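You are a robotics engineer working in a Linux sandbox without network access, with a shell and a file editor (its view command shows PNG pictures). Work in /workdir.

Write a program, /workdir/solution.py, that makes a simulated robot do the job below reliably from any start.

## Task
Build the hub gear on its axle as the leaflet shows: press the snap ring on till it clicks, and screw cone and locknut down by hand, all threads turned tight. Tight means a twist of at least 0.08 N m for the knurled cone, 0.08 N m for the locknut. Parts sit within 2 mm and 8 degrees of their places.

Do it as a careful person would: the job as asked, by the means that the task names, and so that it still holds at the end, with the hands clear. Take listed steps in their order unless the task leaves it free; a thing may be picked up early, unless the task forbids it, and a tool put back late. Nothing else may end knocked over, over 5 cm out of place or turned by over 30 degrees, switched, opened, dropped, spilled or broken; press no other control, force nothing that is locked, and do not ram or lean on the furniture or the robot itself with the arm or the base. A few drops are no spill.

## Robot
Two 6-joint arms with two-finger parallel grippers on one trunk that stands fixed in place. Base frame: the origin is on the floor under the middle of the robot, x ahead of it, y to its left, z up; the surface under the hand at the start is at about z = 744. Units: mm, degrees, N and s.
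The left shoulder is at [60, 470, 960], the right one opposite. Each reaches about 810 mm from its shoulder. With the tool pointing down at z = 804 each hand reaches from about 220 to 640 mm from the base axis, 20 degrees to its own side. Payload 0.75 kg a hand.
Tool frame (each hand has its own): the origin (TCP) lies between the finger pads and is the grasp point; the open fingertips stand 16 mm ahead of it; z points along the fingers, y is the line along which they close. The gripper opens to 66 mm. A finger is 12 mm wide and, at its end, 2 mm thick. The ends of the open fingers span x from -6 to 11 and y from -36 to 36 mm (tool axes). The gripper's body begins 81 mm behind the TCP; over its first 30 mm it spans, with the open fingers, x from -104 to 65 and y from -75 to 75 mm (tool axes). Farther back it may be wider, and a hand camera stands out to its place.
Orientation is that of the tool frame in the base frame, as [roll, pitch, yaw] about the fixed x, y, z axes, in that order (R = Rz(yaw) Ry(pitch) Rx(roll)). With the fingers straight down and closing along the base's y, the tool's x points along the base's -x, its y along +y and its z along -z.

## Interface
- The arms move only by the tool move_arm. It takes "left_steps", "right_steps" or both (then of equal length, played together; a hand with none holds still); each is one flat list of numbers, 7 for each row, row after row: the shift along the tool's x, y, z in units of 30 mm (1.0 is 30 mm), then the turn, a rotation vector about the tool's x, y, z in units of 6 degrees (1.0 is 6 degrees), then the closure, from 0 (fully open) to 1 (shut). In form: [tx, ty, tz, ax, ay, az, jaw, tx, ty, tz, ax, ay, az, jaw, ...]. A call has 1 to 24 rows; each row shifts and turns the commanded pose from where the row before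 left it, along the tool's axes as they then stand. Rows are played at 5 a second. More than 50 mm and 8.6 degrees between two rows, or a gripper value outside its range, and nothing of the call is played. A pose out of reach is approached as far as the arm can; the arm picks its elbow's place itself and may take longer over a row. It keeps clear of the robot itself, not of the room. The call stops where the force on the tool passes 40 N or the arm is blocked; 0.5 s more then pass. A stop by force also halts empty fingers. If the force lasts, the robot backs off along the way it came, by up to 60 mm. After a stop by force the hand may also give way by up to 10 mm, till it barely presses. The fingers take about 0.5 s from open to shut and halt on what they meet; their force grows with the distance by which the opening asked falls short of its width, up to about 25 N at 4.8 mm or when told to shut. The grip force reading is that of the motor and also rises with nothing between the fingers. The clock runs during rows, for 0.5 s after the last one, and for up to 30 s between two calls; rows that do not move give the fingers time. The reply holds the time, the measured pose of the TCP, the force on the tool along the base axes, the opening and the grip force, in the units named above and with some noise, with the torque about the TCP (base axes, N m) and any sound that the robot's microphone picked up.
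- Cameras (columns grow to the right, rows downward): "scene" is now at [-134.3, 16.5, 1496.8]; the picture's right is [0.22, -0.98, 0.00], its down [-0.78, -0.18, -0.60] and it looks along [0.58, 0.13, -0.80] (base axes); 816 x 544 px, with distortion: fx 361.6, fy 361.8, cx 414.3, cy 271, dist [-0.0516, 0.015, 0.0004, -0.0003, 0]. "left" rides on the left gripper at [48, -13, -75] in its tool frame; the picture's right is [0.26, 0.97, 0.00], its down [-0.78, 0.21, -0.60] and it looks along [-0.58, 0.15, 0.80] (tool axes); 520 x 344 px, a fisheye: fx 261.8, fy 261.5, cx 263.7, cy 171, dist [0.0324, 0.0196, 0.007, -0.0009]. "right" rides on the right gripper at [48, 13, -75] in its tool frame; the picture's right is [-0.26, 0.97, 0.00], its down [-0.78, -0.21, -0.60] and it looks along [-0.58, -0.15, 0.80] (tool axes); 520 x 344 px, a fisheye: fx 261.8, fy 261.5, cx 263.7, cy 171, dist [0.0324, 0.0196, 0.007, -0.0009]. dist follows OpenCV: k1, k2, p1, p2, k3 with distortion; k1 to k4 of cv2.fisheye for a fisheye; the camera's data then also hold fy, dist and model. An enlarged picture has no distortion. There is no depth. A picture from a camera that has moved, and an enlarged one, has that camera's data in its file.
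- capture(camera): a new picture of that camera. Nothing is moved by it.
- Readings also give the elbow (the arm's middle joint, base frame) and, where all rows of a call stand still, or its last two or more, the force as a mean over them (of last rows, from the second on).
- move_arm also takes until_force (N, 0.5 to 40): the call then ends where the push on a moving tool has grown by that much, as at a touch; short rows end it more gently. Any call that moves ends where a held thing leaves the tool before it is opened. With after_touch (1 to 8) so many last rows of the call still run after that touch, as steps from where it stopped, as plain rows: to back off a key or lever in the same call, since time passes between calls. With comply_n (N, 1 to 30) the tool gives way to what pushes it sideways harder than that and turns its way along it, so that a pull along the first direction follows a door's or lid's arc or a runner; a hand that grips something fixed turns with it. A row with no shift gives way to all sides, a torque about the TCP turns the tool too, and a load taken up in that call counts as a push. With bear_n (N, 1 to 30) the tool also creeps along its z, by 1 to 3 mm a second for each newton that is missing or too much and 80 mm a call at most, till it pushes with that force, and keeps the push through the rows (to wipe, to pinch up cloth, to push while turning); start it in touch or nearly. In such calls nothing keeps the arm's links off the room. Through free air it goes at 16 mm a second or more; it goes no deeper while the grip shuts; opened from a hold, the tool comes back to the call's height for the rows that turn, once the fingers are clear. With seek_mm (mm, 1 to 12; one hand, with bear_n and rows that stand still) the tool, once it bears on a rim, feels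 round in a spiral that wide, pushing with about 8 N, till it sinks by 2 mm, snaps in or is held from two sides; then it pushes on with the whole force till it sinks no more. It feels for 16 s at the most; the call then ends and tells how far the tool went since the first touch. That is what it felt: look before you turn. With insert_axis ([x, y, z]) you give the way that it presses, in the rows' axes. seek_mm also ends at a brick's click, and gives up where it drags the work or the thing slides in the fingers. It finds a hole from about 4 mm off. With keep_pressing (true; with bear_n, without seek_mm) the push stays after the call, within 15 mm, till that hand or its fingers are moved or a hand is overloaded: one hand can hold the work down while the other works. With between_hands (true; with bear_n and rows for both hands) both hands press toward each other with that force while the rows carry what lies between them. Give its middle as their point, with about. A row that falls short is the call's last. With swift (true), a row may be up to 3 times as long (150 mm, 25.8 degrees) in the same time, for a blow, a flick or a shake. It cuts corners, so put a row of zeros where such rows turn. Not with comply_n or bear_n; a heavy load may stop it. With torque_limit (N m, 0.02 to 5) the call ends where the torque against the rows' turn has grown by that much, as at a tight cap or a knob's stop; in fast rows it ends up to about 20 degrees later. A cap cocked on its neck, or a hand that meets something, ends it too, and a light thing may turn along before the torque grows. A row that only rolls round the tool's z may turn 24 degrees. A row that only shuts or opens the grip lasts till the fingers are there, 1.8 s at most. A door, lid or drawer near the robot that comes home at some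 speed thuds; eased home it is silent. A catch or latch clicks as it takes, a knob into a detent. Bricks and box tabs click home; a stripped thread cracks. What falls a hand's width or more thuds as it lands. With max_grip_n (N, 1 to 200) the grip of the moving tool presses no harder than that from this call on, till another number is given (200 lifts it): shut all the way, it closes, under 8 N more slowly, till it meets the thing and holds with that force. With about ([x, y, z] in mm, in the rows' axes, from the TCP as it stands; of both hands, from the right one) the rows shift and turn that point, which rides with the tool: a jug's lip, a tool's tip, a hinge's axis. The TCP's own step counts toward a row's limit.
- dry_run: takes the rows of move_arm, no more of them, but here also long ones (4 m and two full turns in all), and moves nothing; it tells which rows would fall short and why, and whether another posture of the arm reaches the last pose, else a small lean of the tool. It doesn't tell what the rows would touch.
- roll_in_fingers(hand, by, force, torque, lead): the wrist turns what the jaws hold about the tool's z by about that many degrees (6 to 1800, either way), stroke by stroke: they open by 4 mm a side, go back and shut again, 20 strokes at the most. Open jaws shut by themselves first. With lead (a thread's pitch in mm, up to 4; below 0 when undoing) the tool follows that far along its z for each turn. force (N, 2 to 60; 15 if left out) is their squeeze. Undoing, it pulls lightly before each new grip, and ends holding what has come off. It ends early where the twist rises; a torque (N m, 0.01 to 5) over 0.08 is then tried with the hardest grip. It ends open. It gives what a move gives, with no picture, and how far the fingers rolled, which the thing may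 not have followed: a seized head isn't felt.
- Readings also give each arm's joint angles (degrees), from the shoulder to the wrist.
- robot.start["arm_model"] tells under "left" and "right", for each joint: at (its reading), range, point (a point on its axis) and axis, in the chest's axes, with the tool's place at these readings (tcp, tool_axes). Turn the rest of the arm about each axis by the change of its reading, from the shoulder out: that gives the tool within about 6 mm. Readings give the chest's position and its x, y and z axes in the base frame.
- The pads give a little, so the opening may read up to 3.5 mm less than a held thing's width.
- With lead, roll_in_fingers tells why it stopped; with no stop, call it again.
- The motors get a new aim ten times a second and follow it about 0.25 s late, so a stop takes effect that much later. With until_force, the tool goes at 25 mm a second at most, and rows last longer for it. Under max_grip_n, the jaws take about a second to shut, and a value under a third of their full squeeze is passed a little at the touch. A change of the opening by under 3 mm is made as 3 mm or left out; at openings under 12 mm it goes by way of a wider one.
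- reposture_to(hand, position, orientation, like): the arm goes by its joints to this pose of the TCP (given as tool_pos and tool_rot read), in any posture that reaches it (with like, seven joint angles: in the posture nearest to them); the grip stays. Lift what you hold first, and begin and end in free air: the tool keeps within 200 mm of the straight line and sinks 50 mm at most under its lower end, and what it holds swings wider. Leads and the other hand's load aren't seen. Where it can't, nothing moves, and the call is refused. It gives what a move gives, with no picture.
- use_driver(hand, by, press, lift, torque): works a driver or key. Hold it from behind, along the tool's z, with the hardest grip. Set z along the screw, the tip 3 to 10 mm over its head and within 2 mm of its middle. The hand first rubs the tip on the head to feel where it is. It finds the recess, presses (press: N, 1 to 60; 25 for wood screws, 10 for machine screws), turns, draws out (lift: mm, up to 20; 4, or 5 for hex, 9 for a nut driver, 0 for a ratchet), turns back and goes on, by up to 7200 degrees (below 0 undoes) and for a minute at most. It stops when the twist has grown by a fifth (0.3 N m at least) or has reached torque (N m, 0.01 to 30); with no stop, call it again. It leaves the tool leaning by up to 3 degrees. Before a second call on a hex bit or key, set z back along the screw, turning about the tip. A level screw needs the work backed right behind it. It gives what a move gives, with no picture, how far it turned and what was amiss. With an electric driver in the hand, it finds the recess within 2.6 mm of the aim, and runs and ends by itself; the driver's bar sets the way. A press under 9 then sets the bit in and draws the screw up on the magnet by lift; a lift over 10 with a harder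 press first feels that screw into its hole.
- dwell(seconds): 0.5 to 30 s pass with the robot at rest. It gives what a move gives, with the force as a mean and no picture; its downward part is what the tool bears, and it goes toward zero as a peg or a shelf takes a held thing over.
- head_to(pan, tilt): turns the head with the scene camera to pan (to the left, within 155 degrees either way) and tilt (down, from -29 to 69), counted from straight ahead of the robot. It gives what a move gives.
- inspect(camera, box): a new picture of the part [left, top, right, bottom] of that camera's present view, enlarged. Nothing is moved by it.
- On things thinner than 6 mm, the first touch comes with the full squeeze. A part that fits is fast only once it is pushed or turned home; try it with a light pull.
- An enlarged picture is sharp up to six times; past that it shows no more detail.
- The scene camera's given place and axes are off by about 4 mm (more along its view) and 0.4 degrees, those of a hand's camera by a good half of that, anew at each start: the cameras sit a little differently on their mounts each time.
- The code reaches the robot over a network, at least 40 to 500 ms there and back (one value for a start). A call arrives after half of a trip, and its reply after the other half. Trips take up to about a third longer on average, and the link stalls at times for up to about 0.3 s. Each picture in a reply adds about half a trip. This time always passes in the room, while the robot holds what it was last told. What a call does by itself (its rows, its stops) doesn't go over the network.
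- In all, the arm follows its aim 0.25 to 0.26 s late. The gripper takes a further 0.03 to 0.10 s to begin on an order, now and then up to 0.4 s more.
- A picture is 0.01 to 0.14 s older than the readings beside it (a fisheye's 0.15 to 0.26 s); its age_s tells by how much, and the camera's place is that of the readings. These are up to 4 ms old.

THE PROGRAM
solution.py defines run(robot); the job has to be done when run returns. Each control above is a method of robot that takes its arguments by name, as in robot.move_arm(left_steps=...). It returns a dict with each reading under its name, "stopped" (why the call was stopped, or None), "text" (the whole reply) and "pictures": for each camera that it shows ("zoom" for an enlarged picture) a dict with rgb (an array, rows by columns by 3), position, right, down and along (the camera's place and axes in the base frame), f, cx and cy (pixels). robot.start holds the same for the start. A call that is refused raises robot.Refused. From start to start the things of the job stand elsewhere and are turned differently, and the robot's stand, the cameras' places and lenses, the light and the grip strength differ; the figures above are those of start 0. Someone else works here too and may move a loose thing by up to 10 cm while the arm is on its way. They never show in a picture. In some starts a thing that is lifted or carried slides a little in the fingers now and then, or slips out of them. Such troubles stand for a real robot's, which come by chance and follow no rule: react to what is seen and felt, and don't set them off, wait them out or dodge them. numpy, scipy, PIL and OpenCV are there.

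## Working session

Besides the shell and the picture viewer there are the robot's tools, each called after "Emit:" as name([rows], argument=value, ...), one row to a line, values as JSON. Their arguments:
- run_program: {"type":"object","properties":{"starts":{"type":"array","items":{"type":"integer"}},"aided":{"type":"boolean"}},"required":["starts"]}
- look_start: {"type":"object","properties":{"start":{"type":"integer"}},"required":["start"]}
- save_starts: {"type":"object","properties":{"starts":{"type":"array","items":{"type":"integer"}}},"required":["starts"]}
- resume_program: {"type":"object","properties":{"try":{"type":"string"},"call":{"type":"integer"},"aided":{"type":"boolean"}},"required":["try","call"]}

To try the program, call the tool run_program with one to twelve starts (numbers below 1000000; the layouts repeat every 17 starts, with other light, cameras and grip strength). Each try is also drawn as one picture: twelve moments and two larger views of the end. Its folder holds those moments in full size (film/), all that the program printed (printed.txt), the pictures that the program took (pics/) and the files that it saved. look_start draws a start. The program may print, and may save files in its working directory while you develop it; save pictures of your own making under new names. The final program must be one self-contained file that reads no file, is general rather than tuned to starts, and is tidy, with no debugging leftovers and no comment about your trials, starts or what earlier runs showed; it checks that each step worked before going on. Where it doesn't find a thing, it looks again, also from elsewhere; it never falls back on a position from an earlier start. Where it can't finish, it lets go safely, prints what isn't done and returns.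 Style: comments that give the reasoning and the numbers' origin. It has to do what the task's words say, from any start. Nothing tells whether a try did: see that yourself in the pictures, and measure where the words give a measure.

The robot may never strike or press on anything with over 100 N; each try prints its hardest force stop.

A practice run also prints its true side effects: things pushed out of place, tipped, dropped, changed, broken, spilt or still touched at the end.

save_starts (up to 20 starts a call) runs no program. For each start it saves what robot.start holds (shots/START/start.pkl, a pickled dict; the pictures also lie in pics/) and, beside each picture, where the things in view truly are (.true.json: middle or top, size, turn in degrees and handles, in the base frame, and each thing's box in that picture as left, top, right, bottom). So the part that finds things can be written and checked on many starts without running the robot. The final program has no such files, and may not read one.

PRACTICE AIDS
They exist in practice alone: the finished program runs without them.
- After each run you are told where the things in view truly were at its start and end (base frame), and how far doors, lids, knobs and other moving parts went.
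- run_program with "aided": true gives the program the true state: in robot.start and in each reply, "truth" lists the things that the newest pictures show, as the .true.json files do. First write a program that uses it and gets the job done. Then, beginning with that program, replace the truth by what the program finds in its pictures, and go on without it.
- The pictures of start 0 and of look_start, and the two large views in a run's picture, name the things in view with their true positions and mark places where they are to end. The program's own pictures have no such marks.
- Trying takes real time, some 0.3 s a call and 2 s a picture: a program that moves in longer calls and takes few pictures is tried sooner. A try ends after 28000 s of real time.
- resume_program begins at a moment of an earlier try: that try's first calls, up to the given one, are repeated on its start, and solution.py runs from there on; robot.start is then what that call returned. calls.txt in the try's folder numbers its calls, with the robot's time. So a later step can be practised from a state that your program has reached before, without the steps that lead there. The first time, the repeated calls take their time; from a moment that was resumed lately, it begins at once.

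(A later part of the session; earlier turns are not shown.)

```bash
cd /workdir; cat src/85_fastening.py src/90_job.py; cat dev/dbg.py dev/x50.py
```

```text
# ---------------------------------------------------------------------------------------------
# Turning, pressing and screwing parts that sit on the axle.
# ---------------------------------------------------------------------------------------------

PITCH = 1.0
THREADS = {CONE: 98.0, NUT: 107.0}  # the heights at which they come to bear
# The twist is read from the wrist's motor, whose friction adds up to 0.1 N m; 0.08 are asked for.
# A seated thread takes 0.007 N m a degree, so steps of 15 degrees end under 0.35 N m.
TIGHT = 0.19


class Fastener(Fitter):
    def stroke(self, plan, angle, push=0.0):
        """Swing the gripped part about its axis and let go. With a push it is on a thread, and goes
        in steps. Tells whether it came tight: the twist has to last over a further small step."""
        arm, start, axis = plan.arm, plan.arm.tool, plan.part.T[:3, 3]
        done, strained = 0.0, 0
        twists = []  #dbg
        while strained == 1 or not strained and done < abs(angle) - 1:
            step = 4 if strained else min(abs(angle) - done, 15 if push else 360)
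            angles = np.sign(angle) * np.linspace(done, done + step, math.ceil(step / 7.6) + 1)[1:]
            path = [arm.readings_for(shifted(turned(start, a * UP, axis), bool(push) * a / 360 * PITCH * UP)) for a in angles]
            arm.send([arm.lead(arm.bearing_down(q, PADS, push)) for q in path], rest=0 if push else 1)
            done, strained = done + step, (strained + 1) * (push and arm.twist > TIGHT)
            twists.append(arm.twist)  #dbg
        print('    twists', *np.round(twists, 2), 'w', arm.width, arm.heard, (apply(arm.tool, PADS) - apply(start, PADS)))  #dbg
        turn = wrap(yaw_of(arm.tool @ arm.held) - yaw_of(plan.part.T))
        self.bench.move(plan.part, plan.part.T @ pose(rotation=rot_z(turn)))
        self.let_go(arm, plan.grip.width)
        return strained == 2

    def plan_stroke(self, part, angle, lift=0):
        """The grip for the longest easy stroke, up to an angle, on a part that sits on the axle."""
        kind = part.kind
        costs = worst = self.bench.grip_costs(self.arms, part, part.T, RUN_UP, (lift,), gap=4, care=0.5)[0]
        step, best = math.copysign(360 / len(kind.grips), angle), None
        for k in range(1, math.ceil(angle / step - 0.01) + 1):
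            worst = np.maximum(worst, np.roll(costs, -k * int(np.sign(angle)), 1))
            a, g, t = np.unravel_index(worst.argmin(), worst.shape)
            if best and worst[a, g, t] > costs.min() + 1.5:
                break
            best = Plan(worst[a, g, t], self.arms[a], part, kind.grips[g], TILTS[t], turn=step * min(k, angle / step))
        if best.cost == np.inf:
            raise Trouble(f"no hand can reach the {kind.name}")
        print(f'  stroke {kind.name} {best.arm.side} by {best.turn:.0f} tilt {best.tilt} cost {best.cost:.1f}')  #dbg
        return best

    def turn(self, part, yaw):
        """Turn a part that sits on the axle to a yaw."""
        for _ in range(6):
            if abs(wrap(yaw - yaw_of(part.T))) < 3:
                return
            plan = self.plan_stroke(part, wrap(yaw - yaw_of(part.T)))
            self.hover(plan)
            self.see_built(plan.arm, part)
            self.grasp(plan)
            self.stroke(plan, plan.turn)
            self.see_built(plan.arm, part)

    def clicked(self):
        return any(sound in arm.heard for arm in self.arms for sound in ("snap", "click"))

    def press_home(self, ring):
        """Push the snap ring down with both fingertips till it clicks; that takes about 21 N."""
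        plan = self.plan_stroke(ring, 6, lift=4)
        arm, T = plan.arm, self.seat_pose(ring.seat)
        for _ in range(3):
            if self.clicked():
                return
            self.hover(plan)
            seen = self.see_over(arm, ring, shifted(T, -2 * UP), 6)
            if seen is None:
                raise Trouble("the snap ring is not on the driver")
            # The lower corners of the fingertips go on the wire's crest, clear of the driver's wall.
            corners, R = PADS + [np.clip(plan.tilt / 2, -5, 5), 0, 0], plan.tool[:3, :3]
            goal = pose(seen[:3, 3] + (SNAP_RING.height + 0.2) * UP - R @ corners, R)
            arm.opening = 37
            arm.approach(goal, corners, self.way_in(arm, goal, arm.opening))
            touch = arm.q
            for force in range(4, 33, 4):
                arm.send([arm.lead(arm.bearing_down(touch, corners, force))], rest=2)
                print('    press', force, apply(arm.tool, corners) - apply(goal, corners), arm.reply[arm.side + '_ft_force'], arm.heard)  #dbg
                if self.clicked():
                    break
            arm.go([arm.q])
            arm.rise(30)
        if not self.clicked():
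            raise Trouble("the snap ring does not click")

    def see_on_thread(self, arm, part):
        """Measure how far down a threaded part is. Returns how far it has still to go."""
        home = self.bench.axle[2, 3] + THREADS[part.kind]
        low = pose([*self.bench.axle[:2, 3], max(home - 1, part.T[2, 3] - 3)], part.T[:3, :3])
        seen = self.see_over(arm, part, low, 6, 30)
        if seen is None:
            raise Trouble(f"the {part.kind.name} is not seen on the thread")
        part.T = pose(seen[:3, 3], rot_z(yaw_of(seen)))
        return seen[2, 3] - home

    def screw_down(self, part):
        """Run a threaded part down clockwise, stroke by stroke, till it is tight at its height."""
        kind, turns = part.kind, 0.0
        while turns < 16:
            plan = self.plan_stroke(part, -300)
            self.hover(plan)
            left = self.see_on_thread(plan.arm, part)
            self.grasp(plan)
            tight = self.stroke(plan, plan.turn, push=2.0)
            turns -= plan.turn / 360
            print(f'    left {left:.1f} turns {turns:.1f} tight {tight}')  #dbg
            if tight and self.see_on_thread(plan.arm, part) < 1.8:
                return
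        raise Trouble(f"the {kind.name} does not come tight")


# ---------------------------------------------------------------------------------------------
# The job, in the leaflet's order.
# ---------------------------------------------------------------------------------------------

class Job(Fastener):
    def top(self, kind):
        return [p for p in self.bench.parts if p.kind is kind and p.built][-1]

    def on_axle(self, height, mouth=AXLE_TOP, drop=2.0):
        """A seat around the axle, turned as the leaflet draws it."""
        return [Seat(None, pose([0, 0, height], rot_z(-90)), mouth - height, drop)]

    def on(self, kind, point, mouth, drop, yaws=(0,)):
        """Seats at a point of a built part, repeated at these angles about its axis."""
        return [Seat(self.top(kind), pose(rotation=rot_z(yaw)) @ pose(point), mouth, drop) for yaw in yaws]

    def steps(self):
        """Each kind of part with its seats; heights were measured on the kit."""
        yield CAGE, self.on_axle(29, 53, 4)
        yield CARRIER, self.on_axle(35, SUN_TOP)
        yield PIN, self.on(CARRIER, [0, PIN_CIRCLE, 3], 7, 3, (0, 120, 240))
        yield PLANET, self.on(CARRIER, [0, PIN_CIRCLE, 10], 13, 4, (0, 120, 240))
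        yield GEAR_RING, self.on_axle(45)
        yield PAWL_KIND, self.on(GEAR_RING, [0, POCKET_RADIUS, 17], 5, 1, (0, 180))
        yield CLUTCH, self.on_axle(62)
        yield BALL_RING, self.on(GEAR_RING, [0, 0, 17], 13, 2)
        yield CAGE, self.on(BALL_RING, [0, 0, 16], 5, 3)
        yield DRIVER, self.on_axle(76)
        yield DUST_RING, self.on(DRIVER, [0, 0, 12], 10, 2)
        yield SPROCKET, self.on(DRIVER, [0, 0, 15], 7, 2)
        # The last three come to rest short of their places: on the catch, and on the thread's start.
        yield SNAP_RING, self.on(DRIVER, [0, 0, 20], 2.2, 1.5)
        yield CONE, self.on_axle(104)
        yield NUT, self.on_axle(113, drop=0)

    def ease(self, part, seat):
        """The hand can hardly reach over the axle into the carrier's far hole, so the carrier is
        turned by a third, which leaves it standing as before."""
        host, start = seat.host, seat.host.T
        yaws = [-90 + 120 * (round((yaw_of(start) + 90) / 120) + k) for k in (-1, 1)]
        costs = []
        for yaw in yaws:
            self.bench.move(host, pose(start[:3, 3], rot_z(yaw)))
            costs.append(self.rate_seat(part, seat))
        self.bench.move(host, start)
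        self.turn(host, yaws[np.argmin(costs)])
        self.rate_seat(part, seat)

    def fill(self, kind, seats):
        """Get one more part into one of these free seats, or a step nearer to it."""
        parts = [p for p in self.bench.known() if p.kind is kind and not p.built]
        if not parts:
            raise Trouble(f"no {kind.name} is to be seen")
        for part, seat in product(parts, seats):
            if self.sits(part.T, self.seat_pose(seat)):
                part.seat = seat
                return
        costs = [self.rate_seat(parts[0], seat) for seat in seats]
        if kind in (PIN, PLANET) and min(costs) > 5:
            self.ease(parts[0], seats[np.argmin(costs)])
        plan = self.pick(self.choose(parts, seats))
        if plan is not None:
            self.put(plan)

    def lay_down(self, arm):
        """Put what the hand holds on a free place of the mat, as level as the hand can hold it there."""
        part = arm.part
        turn = unlikeness(grip_poses(part.kind), inverse(arm.held))
        costs = np.array([np.where((other is arm) & (turn < 0.5), 60 * turn, np.inf) for other in self.arms])
        plans = [self.match(part, costs, seat) for seat in self.stopovers(part, [arm], bool(part.kind.falls))]
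        plans = sorted((plan for plan in plans if plan.cost < np.inf), key=lambda plan: plan.cost)
        if not plans:
            raise Trouble(f"there is no place to lay the {part.kind.name} down")
        self.put(plans[0])

    def free_hands(self):
        for arm in self.arms:
            arm.send([], rest=2)
            if arm.part is not None and arm.width > 3:
                self.lay_down(arm)
            if arm.part is None and arm.opening == 0:
                self.let_go(arm, arm.width)
            arm.part = None
            self.travel(arm, self.raised(arm, arm.wanted))
            arm.jump(self.raised(arm, arm.wanted, CRUISE + 20))
            self.park(arm)

    def fasten(self, part):
        if part.kind is SNAP_RING:
            self.press_home(part)
        elif part.kind in THREADS:
            self.screw_down(part)

    def build(self, kind, seats):
        """One step of the leaflet. After any trouble, the hands are freed and the bench is looked over."""
        upset = False
        for arm in self.arms:
            arm.heard = ""
        for _ in range(14 + 6 * len(seats)):
            try:
                if upset:
                    self.free_hands()
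                    self.survey()
                upset, free = False, [seat for seat in seats if all(p.seat is not seat for p in self.bench.parts)]
                if not free:
                    return self.fasten(self.top(kind))
                self.fill(kind, free)
                checkpoint(self.robot, self, f'{sum(p.built for p in self.bench.parts):02d}_{self.robot.n}')  #dbg
            except (Trouble, self.robot.Refused) as trouble:
                print(f"Trouble: {trouble}.")
                checkpoint(self.robot, self, f't_{self.robot.n}')  #dbg
                upset = True
        raise Trouble(f"the {kind.name} could not be fitted")


def run(robot):
    robot = Counted(robot)  #dbg
    job = Job(robot)
    try:
        job.start()
        checkpoint(robot, job, '00')  #dbg
        for kind, seats in job.steps():
            job.build(kind, seats)
        print("Done: the hub is built, the snap ring has clicked, and cone and locknut are tight.")
    except (Trouble, robot.Refused) as trouble:
        print(f"Not done: {trouble}, so this and all later steps of the leaflet are left.")
    except Exception:  #dbg
        import traceback; print('Not done: crash'); print(traceback.format_exc()); return  #dbg
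    try:
        job.free_hands()
    except (Trouble, robot.Refused) as trouble:
        print(f"Not done: the hands are not back at rest, since {trouble}.")
import pickle, os, time
np.set_printoptions(suppress=True,linewidth=200,precision=2)
LOG=[]
def overlay(view,items,scale=1,gain=1.0):
    im=np.clip(view.rgb[:,:,::-1]*gain,0,255).astype(np.uint8).copy()
    if scale!=1: im=cv2.resize(im,None,fx=scale,fy=scale,interpolation=cv2.INTER_CUBIC)
    cols=[(0,255,0),(255,0,255),(0,255,255),(0,0,255),(255,255,0)]
    for i,it in enumerate(items):
        shape,T=it[:2]; others=it[2] if len(it)>2 else ()
        p,t,_=view.visible(shape,T,others)
        for u,v in view.project(p):
            if abs(u)<5000 and abs(v)<5000: cv2.circle(im,(int(round(((u+.5)*scale-.5)*16)),int(round(((v+.5)*scale-.5)*16))),12,cols[i%5],-1,cv2.LINE_AA,4)
    return im
def grid(ims,cols,w=None):
    if w: ims=[cv2.resize(i,(w,int(w*i.shape[0]/i.shape[1])),interpolation=cv2.INTER_AREA if w<i.shape[1] else cv2.INTER_CUBIC) for i in ims]
    H=max(i.shape[0] for i in ims); W=max(i.shape[1] for i in ims)
    ims=[cv2.copyMakeBorder(i,0,H-i.shape[0],0,W-i.shape[1],0) for i in ims]
    while len(ims)%cols: ims.append(ims[0]*0)
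    return np.vstack([np.hstack(ims[i:i+cols]) for i in range(0,len(ims),cols)])
def label(im,s,y=14):
    cv2.putText(im,s,(3,y),0,0.45,(0,0,0),3); cv2.putText(im,s,(3,y),0,0.45,(0,255,255),1); return im
_N=[0]
def show(name,view,items=(),text=''):
    if view is None or not os.path.exists('pics') and 'runs' not in os.getcwd(): return
    os.makedirs('dbg',exist_ok=True); _N[0]+=1
    cv2.imwrite('dbg/%03d_%s.jpg'%(_N[0],name.replace(' ','-')),label(overlay(view,items,gain=1.15),text,30),[1,88])
    return _N[0]

class Counted:
    """wraps the robot: counts calls so that checkpoints know their call number"""
    def __init__(s,r,n=0): s._r=r; s.n=n; s.start=r.start; s.Refused=r.Refused
    def __getattr__(s,name):
        f=getattr(s._r,name)
        def g(**k):
            s.n+=1; return f(**k)
        return g
class _P(pickle.Pickler):
    def persistent_id(s,o):
        if isinstance(o,Counted): return ('robot',)
        if isinstance(o,Kind): return ('kind',o.name)
        if isinstance(o,type) and o.__name__ in globals() and globals()[o.__name__] is o and o.__module__==Kind.__module__: return ('class',o.__name__)
        if isinstance(o,Grip):
            for k in KINDS:
                for i,g in enumerate(k.grips):
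                    if g is o: return ('grip',k.name,i)
def checkpoint(robot,obj,name):
    os.makedirs('ck',exist_ok=True)
    with open(f'ck/{name}.pkl','wb') as f: _P(f).dump((robot.n,robot.start['pictures'],obj))
    print(f'== checkpoint {name} call {robot.n}')
def restore(robot,path):
    class U(pickle.Unpickler):
        def persistent_load(s,p):
            if p[0]=='robot': return robot
            if p[0]=='class': return globals()[p[1]]
            k=[k for k in KINDS if k.name==p[1]][0]
            return k if p[0]=='kind' else k.grips[p[2]]
    n,pics,obj=U(open(path,'rb')).load(); robot.n=n; robot.start=dict(robot.start,pictures=pics); return obj
_print=print
def print(*a,**k):
    """dev builds: indented lines go to log.txt only"""
    if os.getcwd()!='/workdir':
        with open('log.txt','a') as f: _print(*a,**k,file=f)
        if not (a and isinstance(a[0],str) and a[0].startswith(('Trouble','Not','Done','RESULT'))): return
    _print(*a,**k)
def dump(tag,arm,view,kind,T,hiders,truez=None):
    """keeps what is needed to redo a fit offline"""
    def nm(s):
        if s is AXLE: return 'axle'
        for k in KINDS:
            if k.shape is s: return k.name
        return ('fingers',arm.width+1.3*(arm.part is not None))
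    with open('fits.pkl','ab') as f:
        pickle.dump(dict(tag=tag,png=cv2.imencode('.png',view.rgb.astype(np.uint8))[1],side=arm.side,camera=view.camera,f=view.f,centre=view.centre,kind=kind.name,T=T,hiders=[(nm(s),P,g) for s,P,g in hiders],truez=truez,tool=arm.tool,width=arm.width),f)
import random,re
_run=run
def run(robot):
    seed=int(re.search(r'start(\d+)',os.getcwd()).group(1)); rnd=random.Random(seed)
    todo=rnd.sample([k.name for k in KINDS],4)+[rnd.choice(['pawl','planet pin'])]
    print('RESULT drops',todo)
    travel=Cell.travel
    def dropping(self,arm,goal,opening=None,rest=2):
        if arm.part is None or arm.part.kind.name not in todo: return travel(self,arm,goal,opening,rest)
        name=arm.part.kind.name; todo.remove(name); go=arm.go
        def cut(path,opening=None,rest=1):
            del arm.go
            k=rnd.randrange(2,len(path))
            if k>2: go(path[:k-2],rest=0)
            go(path[k-2:k+2],arm.width+8,rest=3)
            print('RESULT dropped',name,k,len(path),apply(inverse(self.bench.axle),apply(arm.tool,PADS)).round())
            arm.part=None
            raise Trouble('dropped')
        arm.go=cut
        travel(self,arm,goal,opening,rest)
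    Cell.travel=dropping
    _run(robot)
```

```bash
cd /workdir; cat src/10_math.py src/20_vision.py
```

```text
import math
from copy import copy
from functools import cache
from itertools import permutations, product

import cv2
import numpy as np
from scipy.optimize import least_squares
from scipy.spatial import ConvexHull
from scipy.spatial.transform import Rotation

# ---------------------------------------------------------------------------------------------
# Frames. Lengths are in mm, angles in degrees; a pose is a 4 x 4 matrix.
# ---------------------------------------------------------------------------------------------

DEG = math.pi / 180
UP = np.array([0.0, 0.0, 1.0])


def rot(vector):
    return cv2.Rodrigues(np.asarray(vector, float) * DEG)[0]


def rotvec(matrix):
    return Rotation.from_matrix(matrix).as_rotvec() / DEG


def rot_y(angle):
    return rot([0, angle, 0])


def rot_z(angle):
    return rot([0, 0, angle])


def pose(position=(0, 0, 0), rotation=None):
    T = np.eye(4)
    T[:3, 3] = position
    if rotation is not None:
        T[:3, :3] = rotation
    return T


def inverse(T):
    return pose(-T[:3, :3].T @ T[:3, 3], T[:3, :3].T)


def apply(T, points):
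    return np.asarray(points, float) @ T[:3, :3].T + T[:3, 3]


def shifted(T, shift):
    return pose(T[:3, 3] + shift, T[:3, :3])


def turned(T, vector, about):
    """T turned by a rotation vector (base axes) about a point."""
    R = rot(vector)
    return pose(about + R @ (T[:3, 3] - about), R @ T[:3, :3])


def unlikeness(poses, T):
    """About the square of the angle (in radians) by which each of the poses is turned from T."""
    return 3 - (poses[..., :3, :3] * T[:3, :3]).sum((-1, -2))


def unit(v):
    return v / (np.linalg.norm(v, axis=-1, keepdims=True) + 1e-12)


def norm(v):
    return float(np.linalg.norm(v))


def wrap(angle, period=360.0):
    return (angle + period / 2) % period - period / 2


def heading(v):
    return math.atan2(v[1], v[0]) / DEG


def polar(radius, angle, z=0.0):
    return np.array([radius * math.cos(angle * DEG), radius * math.sin(angle * DEG), z])


def lean_of(T):
    return math.acos(np.clip(T[2, 2], -1, 1)) / DEG


def yaw_of(T):
    return math.atan2(T[1, 0] - T[0, 1], T[0, 0] + T[1, 1]) / DEG


# ---------------------------------------------------------------------------------------------
# Seeing. Each thing is a wire model; its pose is found by laying the wires on the picture's
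# edges. This needs no colour thresholds, so the light and the cameras' colour casts matter little.
# ---------------------------------------------------------------------------------------------

CHANCE = 0.25  # how well a wrong pose's edges match at best, on average


class Shape:
    """Edges to look for, and the solids that can hide them, in the thing's own frame."""

    def __init__(self):
        self.points, self.tangents = np.zeros((0, 3)), np.zeros((0, 3))
        self.tags = np.zeros(0, int)
        self.barrels, self.tubes, self.blocks = [], [], []

    def _edge(self, points, tangents, tag):
        self.points = np.vstack([self.points, points])
        self.tangents = np.vstack([self.tangents, unit(tangents)])
        self.tags = np.append(self.tags, np.full(len(points), tag))
        return self

    def circle(self, radius, z, at=(0, 0), tag=0, span=(0, 360), step=1.0):
        count = max(6, int(np.clip(2 * math.pi * radius / step, 28, 120) * (span[1] - span[0]) / 360))
        a = (span[0] + (np.arange(count) + 0.5) / count * (span[1] - span[0])) * DEG
        c, s = np.cos(a), np.sin(a)
        return self._edge(np.stack([at[0] + radius * c, at[1] + radius * s, 0 * a + z], 1),
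                          np.stack([-s, c, 0 * a], 1), tag)

    def line(self, a, b, tag=0, step=1.0):
        a, b = np.asarray(a, float), np.asarray(b, float)
        count = max(1, int(round(norm(b - a) / step)))
        t = (np.arange(count)[:, None] + 0.5) / count
        return self._edge(a + t * (b - a), np.tile(b - a, (count, 1)), tag)

    def outline(self, corners, z, tag=0, step=1.0):
        for a, b in zip(corners, np.roll(corners, -1, 0)):
            self.line([a[0], a[1], z], [b[0], b[1], z], tag, step)
        return self

    def barrel(self, radius, z0, z1, at=(0, 0), tag=0):
        """A cylinder's two side contours, which depend on where it is seen from."""
        self.barrels.append((radius, z0, z1, np.asarray(at, float), tag))
        return self

    def tube(self, inner, outer, z0, z1, at=(0, 0)):
        self.tubes.append((inner, outer, z0, z1, np.asarray(at, float)))
        return self

    def block(self, corners):
        """A convex solid, kept as its faces' planes."""
        self.blocks.append(ConvexHull(np.asarray(corners, float)).equations)
        return self

    def prism(self, corners, z0, z1):
        return self.block([[x, y, z] for x, y in corners for z in (z0, z1)])

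    def add(self, other, T):
        """Take in another shape that stands upright at T, but for its tagged edges."""
        plain, z = other.tags == 0, T[2, 3]
        self._edge(apply(T, other.points[plain]), other.tangents[plain] @ T[:3, :3].T, 0)
        self.barrels += [(r, z0 + z, z1 + z, apply(T, [*at, 0])[:2], 0) for r, z0, z1, at, tag in other.barrels if not tag]
        self.tubes += [(r0, r1, z0 + z, z1 + z, apply(T, [*at, 0])[:2]) for r0, r1, z0, z1, at in other.tubes]
        self.blocks += [planes @ inverse(T) for planes in other.blocks]
        return self

    def edges(self, eye):
        points, tangents, tags = [self.points], [self.tangents], [self.tags]
        for radius, z0, z1, at, tag in self.barrels:
            way = eye[:2] - at
            if norm(way) > 1.2 * radius:
                count = int(np.clip((z1 - z0) / 0.8, 3, 30))
                z = z0 + (np.arange(count) + 0.5) / count * (z1 - z0)
                for side in (-1, 1):
                    foot = polar(radius, heading(way) + side * math.acos(radius / norm(way)) / DEG)
                    points.append(foot + [at[0], at[1], 0] + z[:, None] * UP)
                    tangents.append(np.tile(UP, (count, 1)))
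                    tags.append(np.full(count, tag))
        return np.vstack(points), np.vstack(tangents), np.concatenate(tags)

    def holds(self, points):
        """Which points lie more than a mm deep in one of the solids."""
        held = np.zeros(len(points), bool)
        for inner, outer, z0, z1, at in self.tubes:
            r, z = np.linalg.norm(points[:, :2] - at, axis=1), points[:, 2]
            held |= (r > inner + (inner > 0)) & (r < outer - 1) & (z > z0 + 1) & (z < z1 - 1)
        for planes in self.blocks:
            held |= (points @ planes[:, :3].T + planes[:, 3]).max(1) < -1
        return held

    def hides(self, points, eye, grow):
        """Which points lie behind one of the solids, these being grown by so many mm."""
        way = eye - points
        hidden = np.zeros(len(points), bool)
        rise = np.where(np.abs(way[:, 2]) < 1e-6, 1e-6, way[:, 2])
        for inner, outer, z0, z1, at in self.tubes:
            ta, tb = (z0 - grow - points[:, 2]) / rise, (z1 + grow - points[:, 2]) / rise
            t0, t1 = np.maximum(np.minimum(ta, tb), 0), np.minimum(np.maximum(ta, tb), 1)
            p, w = points[:, :2] - at, way[:, :2]
            nearest = np.minimum(np.maximum(-(p * w).sum(1) / ((w * w).sum(1) + 1e-9), t0), t1)
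            r0, r1, least = (np.linalg.norm(p + t[:, None] * w, axis=1) for t in (t0, t1, nearest))
            hidden |= (t0 < t1) & (least < outer + grow) & (np.maximum(r0, r1) > inner - grow - (inner == 0))
        for planes in self.blocks:
            out, rate = points @ planes[:, :3].T + planes[:, 3] - grow, way @ planes[:, :3].T
            t = -out / np.where(np.abs(rate) < 1e-9, 1e-9, rate)
            hidden |= np.where(rate < 0, t, 0).max(1).clip(0) < np.where(rate >= 0, t, 1).min(1).clip(None, 1)
        return hidden


class View:
    """An enlarged picture (it has no distortion) with the pose that its camera is taken to have."""

    def __init__(self, picture, camera=None):
        self.camera = camera_pose(picture) if camera is None else camera
        self.f, self.centre = picture["f"], np.array([picture["cx"], picture["cy"]])
        self.rgb = np.asarray(picture["rgb"], np.float32)
        self.size = np.array(self.rgb.shape[1::-1])
        # The square root evens out the contrast of dark and of bright parts.
        self.image = cv2.GaussianBlur(16 * np.sqrt(self.rgb + 8), (0, 0), 0.8)
        self._fields = {}

    def project(self, points):
        p = (np.asarray(points, float) - self.camera[:3, 3]) @ self.camera[:3, :3]
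        return self.f * p[..., :2] / np.maximum(p[..., 2:], 1.0) + self.centre

    def ray(self, pixel):
        return self.camera[:3, :3] @ np.append((np.asarray(pixel) - self.centre) / self.f, 1)

    def on_level(self, pixel, z):
        way = self.ray(pixel)
        return self.camera[:3, 3] + way * (z - self.camera[2, 3]) / way[2]

    def scale(self, point):
        """Pixels per mm at a point."""
        return self.f / max(1.0, (point - self.camera[:3, 3]) @ self.camera[:3, 2])

    def inside(self, pixels, margin=3):
        return ((pixels > margin) & (pixels < self.size - 1 - margin)).all(-1)

    def sample(self, pixels, image=None):
        pixels = np.asarray(pixels, np.float32)
        flat = pixels.reshape(len(pixels), -1, 2)
        got = cv2.remap(self.image if image is None else image, flat[..., 0], flat[..., 1],
                        cv2.INTER_LINEAR, borderMode=cv2.BORDER_REPLICATE)
        return got.reshape(pixels.shape[:-1] + (-1,))

    def field(self, shrink):
        if shrink not in self._fields:
            small = cv2.resize(self.image, None, fx=1 / shrink, fy=1 / shrink, interpolation=cv2.INTER_AREA)
            self._fields[shrink] = edge_field(small)
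        return self._fields[shrink]

    def visible(self, shape, T, others=(), tags=None):
        """The shape's edge points (base frame) that nothing hides, with their tangents."""
        eye = apply(inverse(T), self.camera[:3, 3])
        points, tangents, tag = shape.edges(eye)
        keep = ~shape.hides(points, eye, -0.08)
        if tags is not None:
            keep &= np.isin(tag, tags)
        points, tangents, tag = apply(T, points[keep]), tangents[keep] @ T[:3, :3].T, tag[keep]
        keep = (points - self.camera[:3, 3]) @ self.camera[:3, 2] > 10
        for other, place, grow in others:
            back = inverse(place)
            keep &= ~other.hides(apply(back, points), apply(back, self.camera[:3, 3]), grow)
        return points[keep], tangents[keep], tag[keep]

    def normals(self, points, tangents):
        pixels = self.project(points)
        along = unit(self.project(points + 0.1 * tangents) - pixels)
        return pixels, np.stack([-along[:, 1], along[:, 0]], 1)


def camera_pose(picture):
    u, _, vt = np.linalg.svd(np.stack([picture[k] for k in ("right", "down", "along")], 1))
    return pose(picture["position"], u @ vt)


def edge_field(image, floor=2.5):
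    """Each pixel's edge direction as a doubled angle, so that dark-to-light and light-to-dark
    count alike. Its length saturates, so a faint true edge counts about as much as a glaring one."""
    gx, gy = (cv2.Sobel(image, cv2.CV_32F, *d, scale=1 / 8) for d in ((1, 0), (0, 1)))
    xx, yy, xy = (gx * gx).mean(2), (gy * gy).mean(2), (gx * gy).mean(2)
    return np.dstack([xx - yy, 2 * xy]) / (xx + yy + floor ** 2)[..., None]


def doubled(normals):
    return np.stack([normals[:, 0] ** 2 - normals[:, 1] ** 2, 2 * normals[:, 0] * normals[:, 1]], 1)


def slide_scores(field, pixels, normals, reach):
    """How well the edges fit for every shift of up to so many pixels."""
    low = np.floor(pixels.min(0)).astype(int)
    cell = np.round(pixels - low).astype(int)
    pattern = np.zeros((cell[:, 1].max() + 1, cell[:, 0].max() + 1, 2), np.float32)
    np.add.at(pattern, (cell[:, 1], cell[:, 0]), doubled(normals) / len(pixels))
    move = np.float32([[1, 0, reach - low[0]], [0, 1, reach - low[1]]])
    window = cv2.warpAffine(field, move, (pattern.shape[1] + 2 * reach, pattern.shape[0] + 2 * reach),
                            flags=cv2.INTER_NEAREST)
    return cv2.matchTemplate(window, pattern, cv2.TM_CCORR)


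def slide(view, shape, guesses, reach_mm, others=(), tags=None, shrink=2):
    """The best of the guessed poses, each shifted across the line of sight to where it fits best.
    The edges' evidence is summed, or a pose would win merely by hiding those that do not fit."""
    best = (-np.inf, guesses[0])
    for T in guesses:
        points, tangents, _ = view.visible(shape, T, others, tags)
        if len(points) < 8:
            continue
        middle = points.mean(0)
        scale = view.scale(middle)
        reach = int(reach_mm * scale / shrink) + 1
        pixels, normals = view.normals(points, tangents)
        keep = view.inside(pixels, -reach * shrink)
        if keep.sum() < 8:
            continue
        scores = slide_scores(view.field(shrink), (pixels[keep] + 0.5) / shrink - 0.5, normals[keep], reach)
        row, column = np.unravel_index(scores.argmax(), scores.shape)
        total = (scores[row, column] - CHANCE) * keep.sum()
        if total > best[0]:
            best = (total, shifted(T, view.camera[:3, :2] @ [column - reach, row - reach] * shrink / scale))
    return best[1]


def matches(view, shape, T, others=()):
    """For each edge point in view, how well an edge of the picture runs along it, from -1 to 1."""
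    pixels, normals = view.normals(*view.visible(shape, T, others)[:2])
    keep = view.inside(pixels)
    if keep.sum() < 8:
        return np.zeros(1)
    shrink = 1 if view.scale(T[:3, 3]) < 5 else 2
    found = view.sample((pixels[keep] + 0.5) / shrink - 0.5, view.field(shrink))
    return (found * doubled(normals[keep])).sum(1)


def agreement(view, shape, T, others=()):
    """About 0.8 for a right pose."""
    return float(matches(view, shape, T, others).mean())


def evidence(view, shape, T, others=()):
    return float((matches(view, shape, T, others) - CHANCE).sum())


def nearest_edges(view, pixels, normals, reach):
    """Along each normal: the offset of the likeliest edge, and that edge's strength."""
    steps = np.arange(-math.ceil(reach) - 2, math.ceil(reach) + 2.1, 0.5)
    along = np.stack([normals[:, 1], -normals[:, 0]], 1)
    line = pixels[:, None] + steps[None, :, None] * normals[:, None]
    profile = sum(view.sample(line + k * along[:, None]) for k in (-1.5, 0, 1.5)) / 3
    slope = np.sqrt(((profile[:, 2:] - profile[:, :-2]) ** 2).mean(2))
    steps, mid = steps[2:-2], slope[:, 1:-1]
    peak = (mid >= slope[:, :-2]) & (mid > slope[:, 2:])
    merit = peak * mid / (mid + 6) * np.exp(-0.5 * (steps / (0.7 * reach)) ** 2)
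    k, rows = merit.argmax(1), np.arange(len(pixels))
    a, b, c = slope[rows, k], slope[rows, k + 1], slope[rows, k + 2]
    offset = steps[k] + 0.25 * np.clip((a - c) / np.minimum(a - 2 * b + c, -1e-6), -1, 1)
    return offset, b * peak[rows, k]


class Fit:
    """A fitted pose, with the share of the edges that were found and the pose's covariance
    (shift of the thing's origin in mm, then turn about it in degrees; base axes)."""

    def __init__(self, T, share=0.0, count=0, info=None, prior=None):
        self.T, self.share, self.count = T, share, count
        self.info = np.zeros((6, 6)) if info is None else info
        self.cov = np.eye(6) * 1e4 if prior is None else np.linalg.inv(self.info + prior)


def spread(shift, lean, yaw, height=None):
    """The information matrix of a guess with these standard deviations."""
    return np.diag(1 / np.array([shift, shift, shift if height is None else height, lean, lean, yaw]) ** 2)


def pose_step(T, start):
    return np.append(T[:3, 3] - start[:3, 3], rotvec(T[:3, :3] @ start[:3, :3].T))


def stepped(T, step):
    return pose(T[:3, 3] + step[:3], rot(step[3:]) @ T[:3, :3])


def refine(sights, shape, T, prior, expected=None, tags=None, reaches=(8, 5, 3, 3, 2, 2)):
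    """Robust least squares of a shape's pose on the edges in one or more (view, hiders) pairs.
    The prior is the information matrix of the expected pose."""
    expected = T if expected is None else expected
    fit = Fit(T)
    for reach in reaches:
        rows, offsets, strengths = [], [], []
        for view, others in sights:
            points, tangents, _ = view.visible(shape, T, others, tags)
            pixels, normals = view.normals(points, tangents)
            keep = view.inside(pixels)
            if keep.any():
                points, pixels, normals = points[keep], pixels[keep], normals[keep]
                offset, strength = nearest_edges(view, pixels, normals, reach)
                rate = np.stack([((view.project(points + 0.01 * e) - pixels) * normals).sum(1) / 0.01
                                 for e in np.eye(3)], 1)
                rows.append(np.hstack([rate, np.cross(points - T[:3, 3], rate) * DEG]))
                offsets.append(offset)
                strengths.append(strength)
        if sum(map(len, rows)) < 8:
            return Fit(T)
        J, offset, strength = np.vstack(rows), np.concatenate(offsets), np.concatenate(strengths)
        # Neighbouring points share their errors (bevels, glints), so one counts as 1.5 px.
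        trust = strength ** 2 / (strength ** 2 + 2.5 ** 2) / 1.5 ** 2
        step = np.zeros(6)
        for _ in range(4):
            weight = trust * np.clip(1 - ((offset - J @ step) / (0.9 * reach)) ** 2, 0, 1) ** 2
            info = J.T @ (J * weight[:, None])
            step = np.linalg.solve(info + prior, J.T @ (weight * offset) - prior @ pose_step(T, expected))
        T = stepped(T, step)
        found = (np.abs(offset - J @ step) < 1.0) & (strength > 1.5)
        fit = Fit(T, float(found.mean()), int(found.sum()), info, prior)
    return fit
```

```bash
cd /workdir; cat src/30_shapes.py
```

```text
# ---------------------------------------------------------------------------------------------
# The kit. Sizes were measured in calibrated close-ups. A part's frame has its origin in the
# middle of its underside and z along its axis.
# ---------------------------------------------------------------------------------------------

AXLE_TOP, AXLE_RADIUS, SUN_TOP = 116.0, 4.75, 54.0
PIN_CIRCLE = 16.8
PAWL = np.array([(7.55, -3.34), (7.55, -0.61), (-4.41, 3.27), (-7.42, 1.98), (-7.42, -2.03), (-5.42, -3.34)])
POCKET = np.array([(7.8, 13.77), (7.8, 17.0), (-4.5, 21.0), (-7.81, 19.58), (-7.81, 15.21), (-5.64, 13.77)])
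POCKET_RADIUS = 17.45        # where the pawl's outline has equal play on all sides of the pocket
PLATE = 1  # the tag of the edges on the stand's base plate


def rectangle(a, b):
    return np.array([[a, b], [-a, b], [-a, -b], [a, -b]], float)


def teeth(count, root, tip, root_width, tip_width, phase=0.0):
    corners = ((root, -root_width), (tip, -tip_width), (tip, tip_width), (root, root_width))
    return np.array([polar(r, phase + k * 360 / count + w / 2 / r / DEG)[:2]
                     for k in range(count) for r, w in corners])


def axle_shape():
    s = Shape().outline(rectangle(31.84, 31.84), 3.9, PLATE, 2).prism(rectangle(31.84, 31.84), 0, 3.9)
    for corner in rectangle(25, 25):
        s.circle(3.96, 5.05, corner, PLATE)
    s.prism(rectangle(13.9, 17.8), 0, 24).circle(13.1, 25.8, tag=PLATE).tube(0, 13.1, 23, 25.8)
    s.circle(9.35, 43).barrel(9.35, 29, 43).tube(0, 9.35, 24, 43)
    s.outline(teeth(21, 7.6, 9.28, 1.78, 0.86, -90), SUN_TOP, step=1.2).tube(0, 9.1, 43, SUN_TOP)
    s.barrel(4.68, 57, 92).tube(0, 4.68, 43, AXLE_TOP - 0.9)
    return s.circle(4.08, AXLE_TOP, step=0.6).barrel(4.74, 97, 114)


def cage_shape():
    s = Shape().circle(15.35, 5).circle(9.63, 5).circle(15.35, 1.46).circle(9.63, 1.46).tube(9.63, 15.35, 1.46, 5)
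    for k in range(10):
        s.circle(2.27, 5, polar(12.5, 36 * k)[:2], tag=1)
    return s


def carrier_shape():
    s = Shape().circle(28.89, 9.7).circle(9.7, 10).circle(28.89, 0.5).barrel(28.89, 1, 9).tube(9.7, 28.89, 0.5, 10)
    for k in range(3):
        s.circle(3.13, 10, polar(PIN_CIRCLE, 90 + 120 * k)[:2], step=0.5)
    return s


def pin_shape():
    s = Shape().circle(2.11, 20).circle(3.02, 19).circle(3.02, 0.9).circle(2.11, 0).barrel(3.02, 1, 19)
    return s.tube(0, 3.02, 0.9, 19).tube(0, 2.11, 0, 20)


def planet_shape():
    s = Shape().circle(3.82, 10, step=0.5).circle(3.2, 9.37).tube(3.2, 8.4, 0, 9.37).tube(3.82, 7.3, 0, 10)
    return s.outline(teeth(21, 7.45, 8.54, 1.66, 1.3), 10, tag=1, step=0.6).barrel(9.08, 1, 9, tag=1)


def gear_ring_shape():
    s = Shape().circle(29, 17).circle(29, 0.5).barrel(29, 1, 16).circle(24, 22).circle(24, 17)
    s.circle(11.3, 22).circle(11.3, 17).circle(5.92, 17).tube(5.92, 29, 0.5, 17).tube(11.3, 24, 10, 22)
    return s.outline(POCKET, 22, step=0.5).outline(-POCKET, 22, step=0.5)


def pawl_shape():
    after = unit(np.roll(PAWL, -1, 0) - PAWL) @ [[0, 1], [-1, 0]]
    before = np.roll(after, 1, 0)
    face = PAWL + 0.4 * (after + before) / (1 + (after * before).sum(1))[:, None]  # inside its bevel
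    s = Shape().outline(face, 13, step=0.6).outline(PAWL, 12.55, step=0.6).outline(PAWL, 0.83, step=0.7)
    for x, y in PAWL:
        s.line([x, y, 1], [x, y, 12.3])
    return s.block([(*corner, z) for corners, z in ((PAWL, 0.83), (PAWL, 12.55), (face, 13)) for corner in corners])


def clutch_shape():
    s = Shape().circle(4.96, 12, step=0.6).circle(11.04, 0.86).barrel(11.04, 1, 8).tube(4.96, 11.04, 0.86, 8).tube(4.96, 7.53, 0, 12)
    for a in range(0, 360, 90):
        R = rot_z(a)
        s.circle(11.04, 12, span=(a - 15, a + 15), step=0.6).circle(7.53, 12, span=(a + 26, a + 64), step=0.6)
        s.circle(11.04, 8.05, span=(a + 18, a + 72), step=0.6)
        s.prism([(R @ [x, y, 0])[:2] for x in (6, 10.5) for y in (-3.17, 3.17)], 1, 12)
        for y in (-3.17, 3.17):
            s.line(R @ [7, y, 12], R @ [10.5, y, 12], step=0.5).line(R @ [10.57, y, 12], R @ [10.57, y, 8.2], step=0.7)
    return s


def ball_ring_shape():
    s = Shape().circle(29, 15.8).circle(29, 0.5).barrel(29, 1, 15).circle(21, 18).circle(16.5, 18)
    return s.circle(16.1, 15).circle(9.55, 15).tube(9.55, 29, 0.5, 15).tube(16.5, 21, 10, 18)


def driver_shape():
    s = Shape().circle(4.92, 22, step=0.6).circle(21.06, 12).circle(21.06, 8).barrel(17.25, 12.5, 20.5)
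    s.tube(4.9, 21.06, 8, 12).tube(4.9, 15, 0, 22).tube(4.9, 17.25, 12, 21)
    for a in (90, 210, 330):
        R = rot_z(a)
        s.circle(16.35, 22, span=(a + 13, a + 107)).circle(17.25, 21.1, span=(a + 13, a + 107))
        s.circle(17.25, 12, span=(a + 13, a + 107)).line(R @ [15.09, -3.25, 22], R @ [15.09, 3.25, 22], step=0.4)
        for y in (-3.25, 3.25):
            s.line(R @ [15.09, y, 22], R @ [16, y, 22], step=0.3).line(R @ [16.97, y, 21], R @ [16.97, y, 12.5], step=0.8)
    return s


def dust_ring_shape():
    return Shape().circle(27, 3).circle(17.34, 3).circle(27, 0).tube(17.34, 27, 0, 3)


def sprocket_shape():
    s = Shape().tube(17.55, 22.67, 0, 3)
    for k in range(13):
        R, between = rot_z(180 + k * 360 / 13), rot_z(180 + (k + 0.5) * 360 / 13)
        s.line(R @ [29.2, -1.83, 3], R @ [29.2, 1.83, 3], step=0.8).line(between @ [22.67, -0.8, 3], between @ [22.67, 0.8, 3])
        s.prism([(R @ [x, side * y, 0])[:2] for x, y in ((22, 2.9), (29.2, 1.83)) for side in (-1, 1)], 0, 3)
        for side in (-1, 1):
            s.line(R @ [29.2, side * 1.83, 3], R @ [24.78, side * 2.54, 3], step=0.8)
    for a in (90, 210, 330):
        R = rot_z(a)
        s.circle(17.55, 3, span=(a + 10, a + 110)).line(R @ [15.45, -2.77, 3], R @ [15.45, 2.77, 3], step=0.3)
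        for y in (-2.77, 2.77):
            s.line(R @ [15.45, y, 3], R @ [17.2, y, 3], step=0.3)
    return s


def snap_ring_shape():
    return Shape().circle(17.57, 2.8).circle(20.15, 2.8).circle(17.52, 0.55).circle(20.24, 0.55).tube(17.57, 20.15, 0.55, 2.8)


def cone_shape():
    s = Shape().circle(11.86, 9).circle(5.39, 9, step=0.6).circle(4.97, 8.56)
    return s.circle(12.16, 1.4).barrel(12.21, 2, 8).tube(4.97, 11.86, 1.4, 8.56).tube(5.39, 11.86, 1.4, 9)


def nut_shape():
    corners = np.array([polar(9.87, 60 * k)[:2] for k in range(6)])
    s = Shape().circle(5.76, 8, step=0.6).circle(4.97, 7.25).outline(corners, 0.4).tube(4.97, 8.54, 0.4, 7.25)
    for k, (x, y) in enumerate(corners):
        R = rot_z(60 * k + 30)
        s.line([x, y, 1], [x, y, 7], step=0.7).line(R @ [8.54, -2.3, 8], R @ [8.54, 2.3, 8], step=0.5)
        s.circle(8.86, 8, span=(60 * k - 13, 60 * k + 13), step=0.6)
        s.prism([(R @ [u, v, 0])[:2] for u, v in ((6, 3.4), (6, -3.4), (8.54, 4.9), (8.54, -4.9))], 0.4, 7.3)
    return s


class Grip:
    """The hand's bearing in the part's frame, the width between the fingers, the point between
    them, and by how much the line along which they close slopes."""

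    def __init__(self, bearing, width, point=(0, 0), slope=0):
        self.bearing, self.width, self.point, self.slope = bearing, width, point, slope


def all_round(width, count=60, first=0.0):
    return [Grip(first + k * 360 / count, width) for k in range(count)]


class Kind:
    """A kind of part.
    period: its look repeats every so many degrees about its axis (0: it is round).
    turn: it may be built in turned by any multiple of this.
    face: the ring (inner radius, outer radius, height) that shows its tone from above.
    tip: how high over its underside the fingers end when they hold it.
    posts: upright cylinders (x, y, radius, top) that hold it, for keeping clear of it.
    falls: the attitudes in which it can lie when it has toppled."""

    def __init__(self, name, count, shape, radius, height, period, turn, tone, face, tip, grips, posts=None, falls=(),
                 corners=None):
        self.name, self.count, self.shape, self.radius, self.height = name, count, shape, radius, height
        self.period, self.turn, self.tone, self.face, self.tip, self.grips = period, turn, tone, face, tip, grips
        self.posts, self.falls = np.array(posts or [(0, 0, radius, height)], float), falls
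        if corners is None:
            bore = min(tube[0] for tube in shape.tubes)
            corners = [polar(r, a)[:2] for r in (radius, bore) for a in range(0, 360, 15)]
        self.rims = np.array([(x, y, z) for x, y in corners for z in (0, height)])

    def middle(self, T):
        return apply(T, [0, 0, self.height / 2])

    def lowest(self, T):
        return apply(T, self.rims)[:, 2].min()


ON_SIDE, ON_HEAD = rot([90, 0, 0]), rot([180, 0, 0])
AXLE = axle_shape()
CAGE = Kind("ball cage", 2, cage_shape(), 15.4, 6, 36, 36, "brass", (10, 15, 5), 1.5, all_round(30.7))
CARRIER = Kind("planet carrier", 1, carrier_shape(), 29, 10, 120, 120, "black", (11, 28, 10), 3, all_round(58))
PIN = Kind("planet pin", 3, pin_shape(), 3, 20, 0, 6, "steel", (0, 2.6, 20), 12.5, all_round(6), falls=[ON_SIDE])
PLANET = Kind("planet gear", 3, planet_shape(), 9.1, 10, 360 / 21, 6, "steel", (4, 8, 10), 3.3, all_round(17),
              falls=[ON_SIDE])
GEAR_RING = Kind("gear ring", 1, gear_ring_shape(), 29, 22, 180, 180, "blue", (12, 28, 19), 8, all_round(58),
                 [(0, 0, 29, 17), (0, 0, 24, 22)])
# Only the first two grips, square on its ends, take a pawl into its pocket. The others serve to
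# move it: on its sides, along its back (which slants by 18 degrees) when it lies on that, or
# sloping where the axle is in the way. From a sloping grip it squares up to the pads.
PAWL_GRIPS = ([Grip(bearing, 14.95, (0, -1.3)) for bearing in (90, 270)]
              + [Grip(bearing, 6.5, (-3, -0.1)) for bearing in (0, 180)]
              + [Grip(bearing, 15.9, (0, -1.3)) for bearing in (72, 252)]
              + [Grip(bearing, 16, (0, -1.3), slope) for slope in (-22, 22) for bearing in (90, 270)])
PAWL_KIND = Kind("pawl", 2, pawl_shape(), 8.2, 13, 360, 360, "black", (0, 4, 8), 7.6, PAWL_GRIPS,
                 [(-4.3, -0.1, 3.7, 13), (0, -0.8, 3.2, 13), (5, -1.7, 3, 13)],
                 [ON_SIDE, ON_SIDE.T @ rot_z(18), ON_HEAD], PAWL)
CLUTCH = Kind("bronze clutch", 1, clutch_shape(), 11, 12, 90, 90, "bronze", (5.5, 10.5, 10), 4.7, all_round(22),
              falls=[ON_SIDE, ON_HEAD])
BALL_RING = Kind("ball ring", 1, ball_ring_shape(), 29, 18, 0, 6, "steel", (11, 28, 16), 7, all_round(58),
                 [(0, 0, 29, 16), (0, 0, 21, 18)])
DRIVER = Kind("sprocket driver", 1, driver_shape(), 21, 22, 120, 120, "steel", (6, 17, 21), 14.3, all_round(34.4),
              [(0, 0, 21, 12), (0, 0, 17.2, 22)])
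DUST_RING = Kind("dust ring", 1, dust_ring_shape(), 27, 3, 0, 6, "black", (18, 26.5, 3), -0.7, all_round(54))
# With 13 teeth, each finger meets a tooth only where the grip lies a quarter of a pitch off one.
SPROCKET = Kind("three-lug sprocket", 1, sprocket_shape(), 29, 3, 360, 120, "steel", (17.5, 24, 3), -0.7,
                all_round(57, 26, 90 + 90 / 13))
SNAP_RING = Kind("snap ring", 1, snap_ring_shape(), 20.25, 3, 0, 6, "brass", (17.6, 20.2, 2.5), -0.7, all_round(40.6))
CONE = Kind("knurled cone", 1, cone_shape(), 12.2, 9, 0, 6, "blue", (5.5, 11.8, 9), 3.6, all_round(24.3), falls=[ON_SIDE])
NUT = Kind("locknut", 1, nut_shape(), 9.8, 8, 60, 60, "steel", (5.7, 8.8, 8), 3, all_round(17, 6, 30), falls=[ON_SIDE])
KINDS = (CAGE, CARRIER, PIN, PLANET, GEAR_RING, PAWL_KIND, CLUTCH, BALL_RING, DRIVER, DUST_RING, SPROCKET,
         SNAP_RING, CONE, NUT)

# The kit's mat is one piece with the axle stand and the pegs that parts are laid out on. In the
# axle's frame: its extent in x and y, and for each peg the kind it is for, x, y, the radius and
# height of its seat, and the radius and height of its stub.
MAT = ((-183, 143), (-197, 197))
PEGS = [(CAGE, -98, 168, 13.5, 6, 9.3, 9), (CAGE, -98, 105, 13.5, 6, 9.3, 9), (CARRIER, -23, 118, 14, 4, 9.3, 9),
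        (PIN, -160, 170, 8.5, 4, 0, 0), (PIN, -160, 127, 8.5, 4, 0, 0), (PIN, -160, 83.5, 8.5, 4, 0, 0),
        (PLANET, -161, 32, 6.3, 4, 2.7, 9), (PLANET, -161, -18, 6.3, 4, 2.7, 9), (PLANET, -161, -68, 6.3, 4, 2.7, 9),
        (CLUTCH, -98, 41.5, 8, 4, 4.3, 9), (CONE, -98, -22, 9, 4, 4.3, 9), (NUT, -98, -84, 7, 4, 4.3, 9),
        (DRIVER, -26, -112, 8.5, 4, 4.3, 12), (DUST_RING, 59, -165, 21, 8, 16.8, 11),
        (SPROCKET, 105, -70, 21, 10, 14.7, 13), (SNAP_RING, -98, -160, 18, 10, 17.2, 12.5)]

PADS = np.array([3.65, 0.0, 16.0])  # midway between the middles of the 10 mm wide fingertips (tool frame)


def fingers_shape(width):
    """Both fingers at this opening, with the edges that their own camera shows cleanly. They are
    toed in by 5.5 degrees, so they grip with their very ends."""
    s = Shape()
    for side in (-1, 1):
        end, middle, root = (np.array([[x, side * (width / 2 + y), z] for x, y in corners]) for z, corners in (
            (16, ((-1.4, 0), (8.7, 0), (8.7, 1), (-1.4, 1))),
            (-30, ((-17.9, 4.4), (24.1, 4.4), (17.6, 22.6), (-17.9, 19.6))),
            (-50, ((-24.5, 6.4), (34, 6.4), (28, 28), (-24.5, 28)))))
        s.block(np.vstack([end, middle])).block(np.vstack([middle, root])).line(end[0], end[1], step=0.5)
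        for k in (0, 2):
            s.line(end[k], end[k] + 0.8 * (middle[k] - end[k]), step=0.7)
    return s
```

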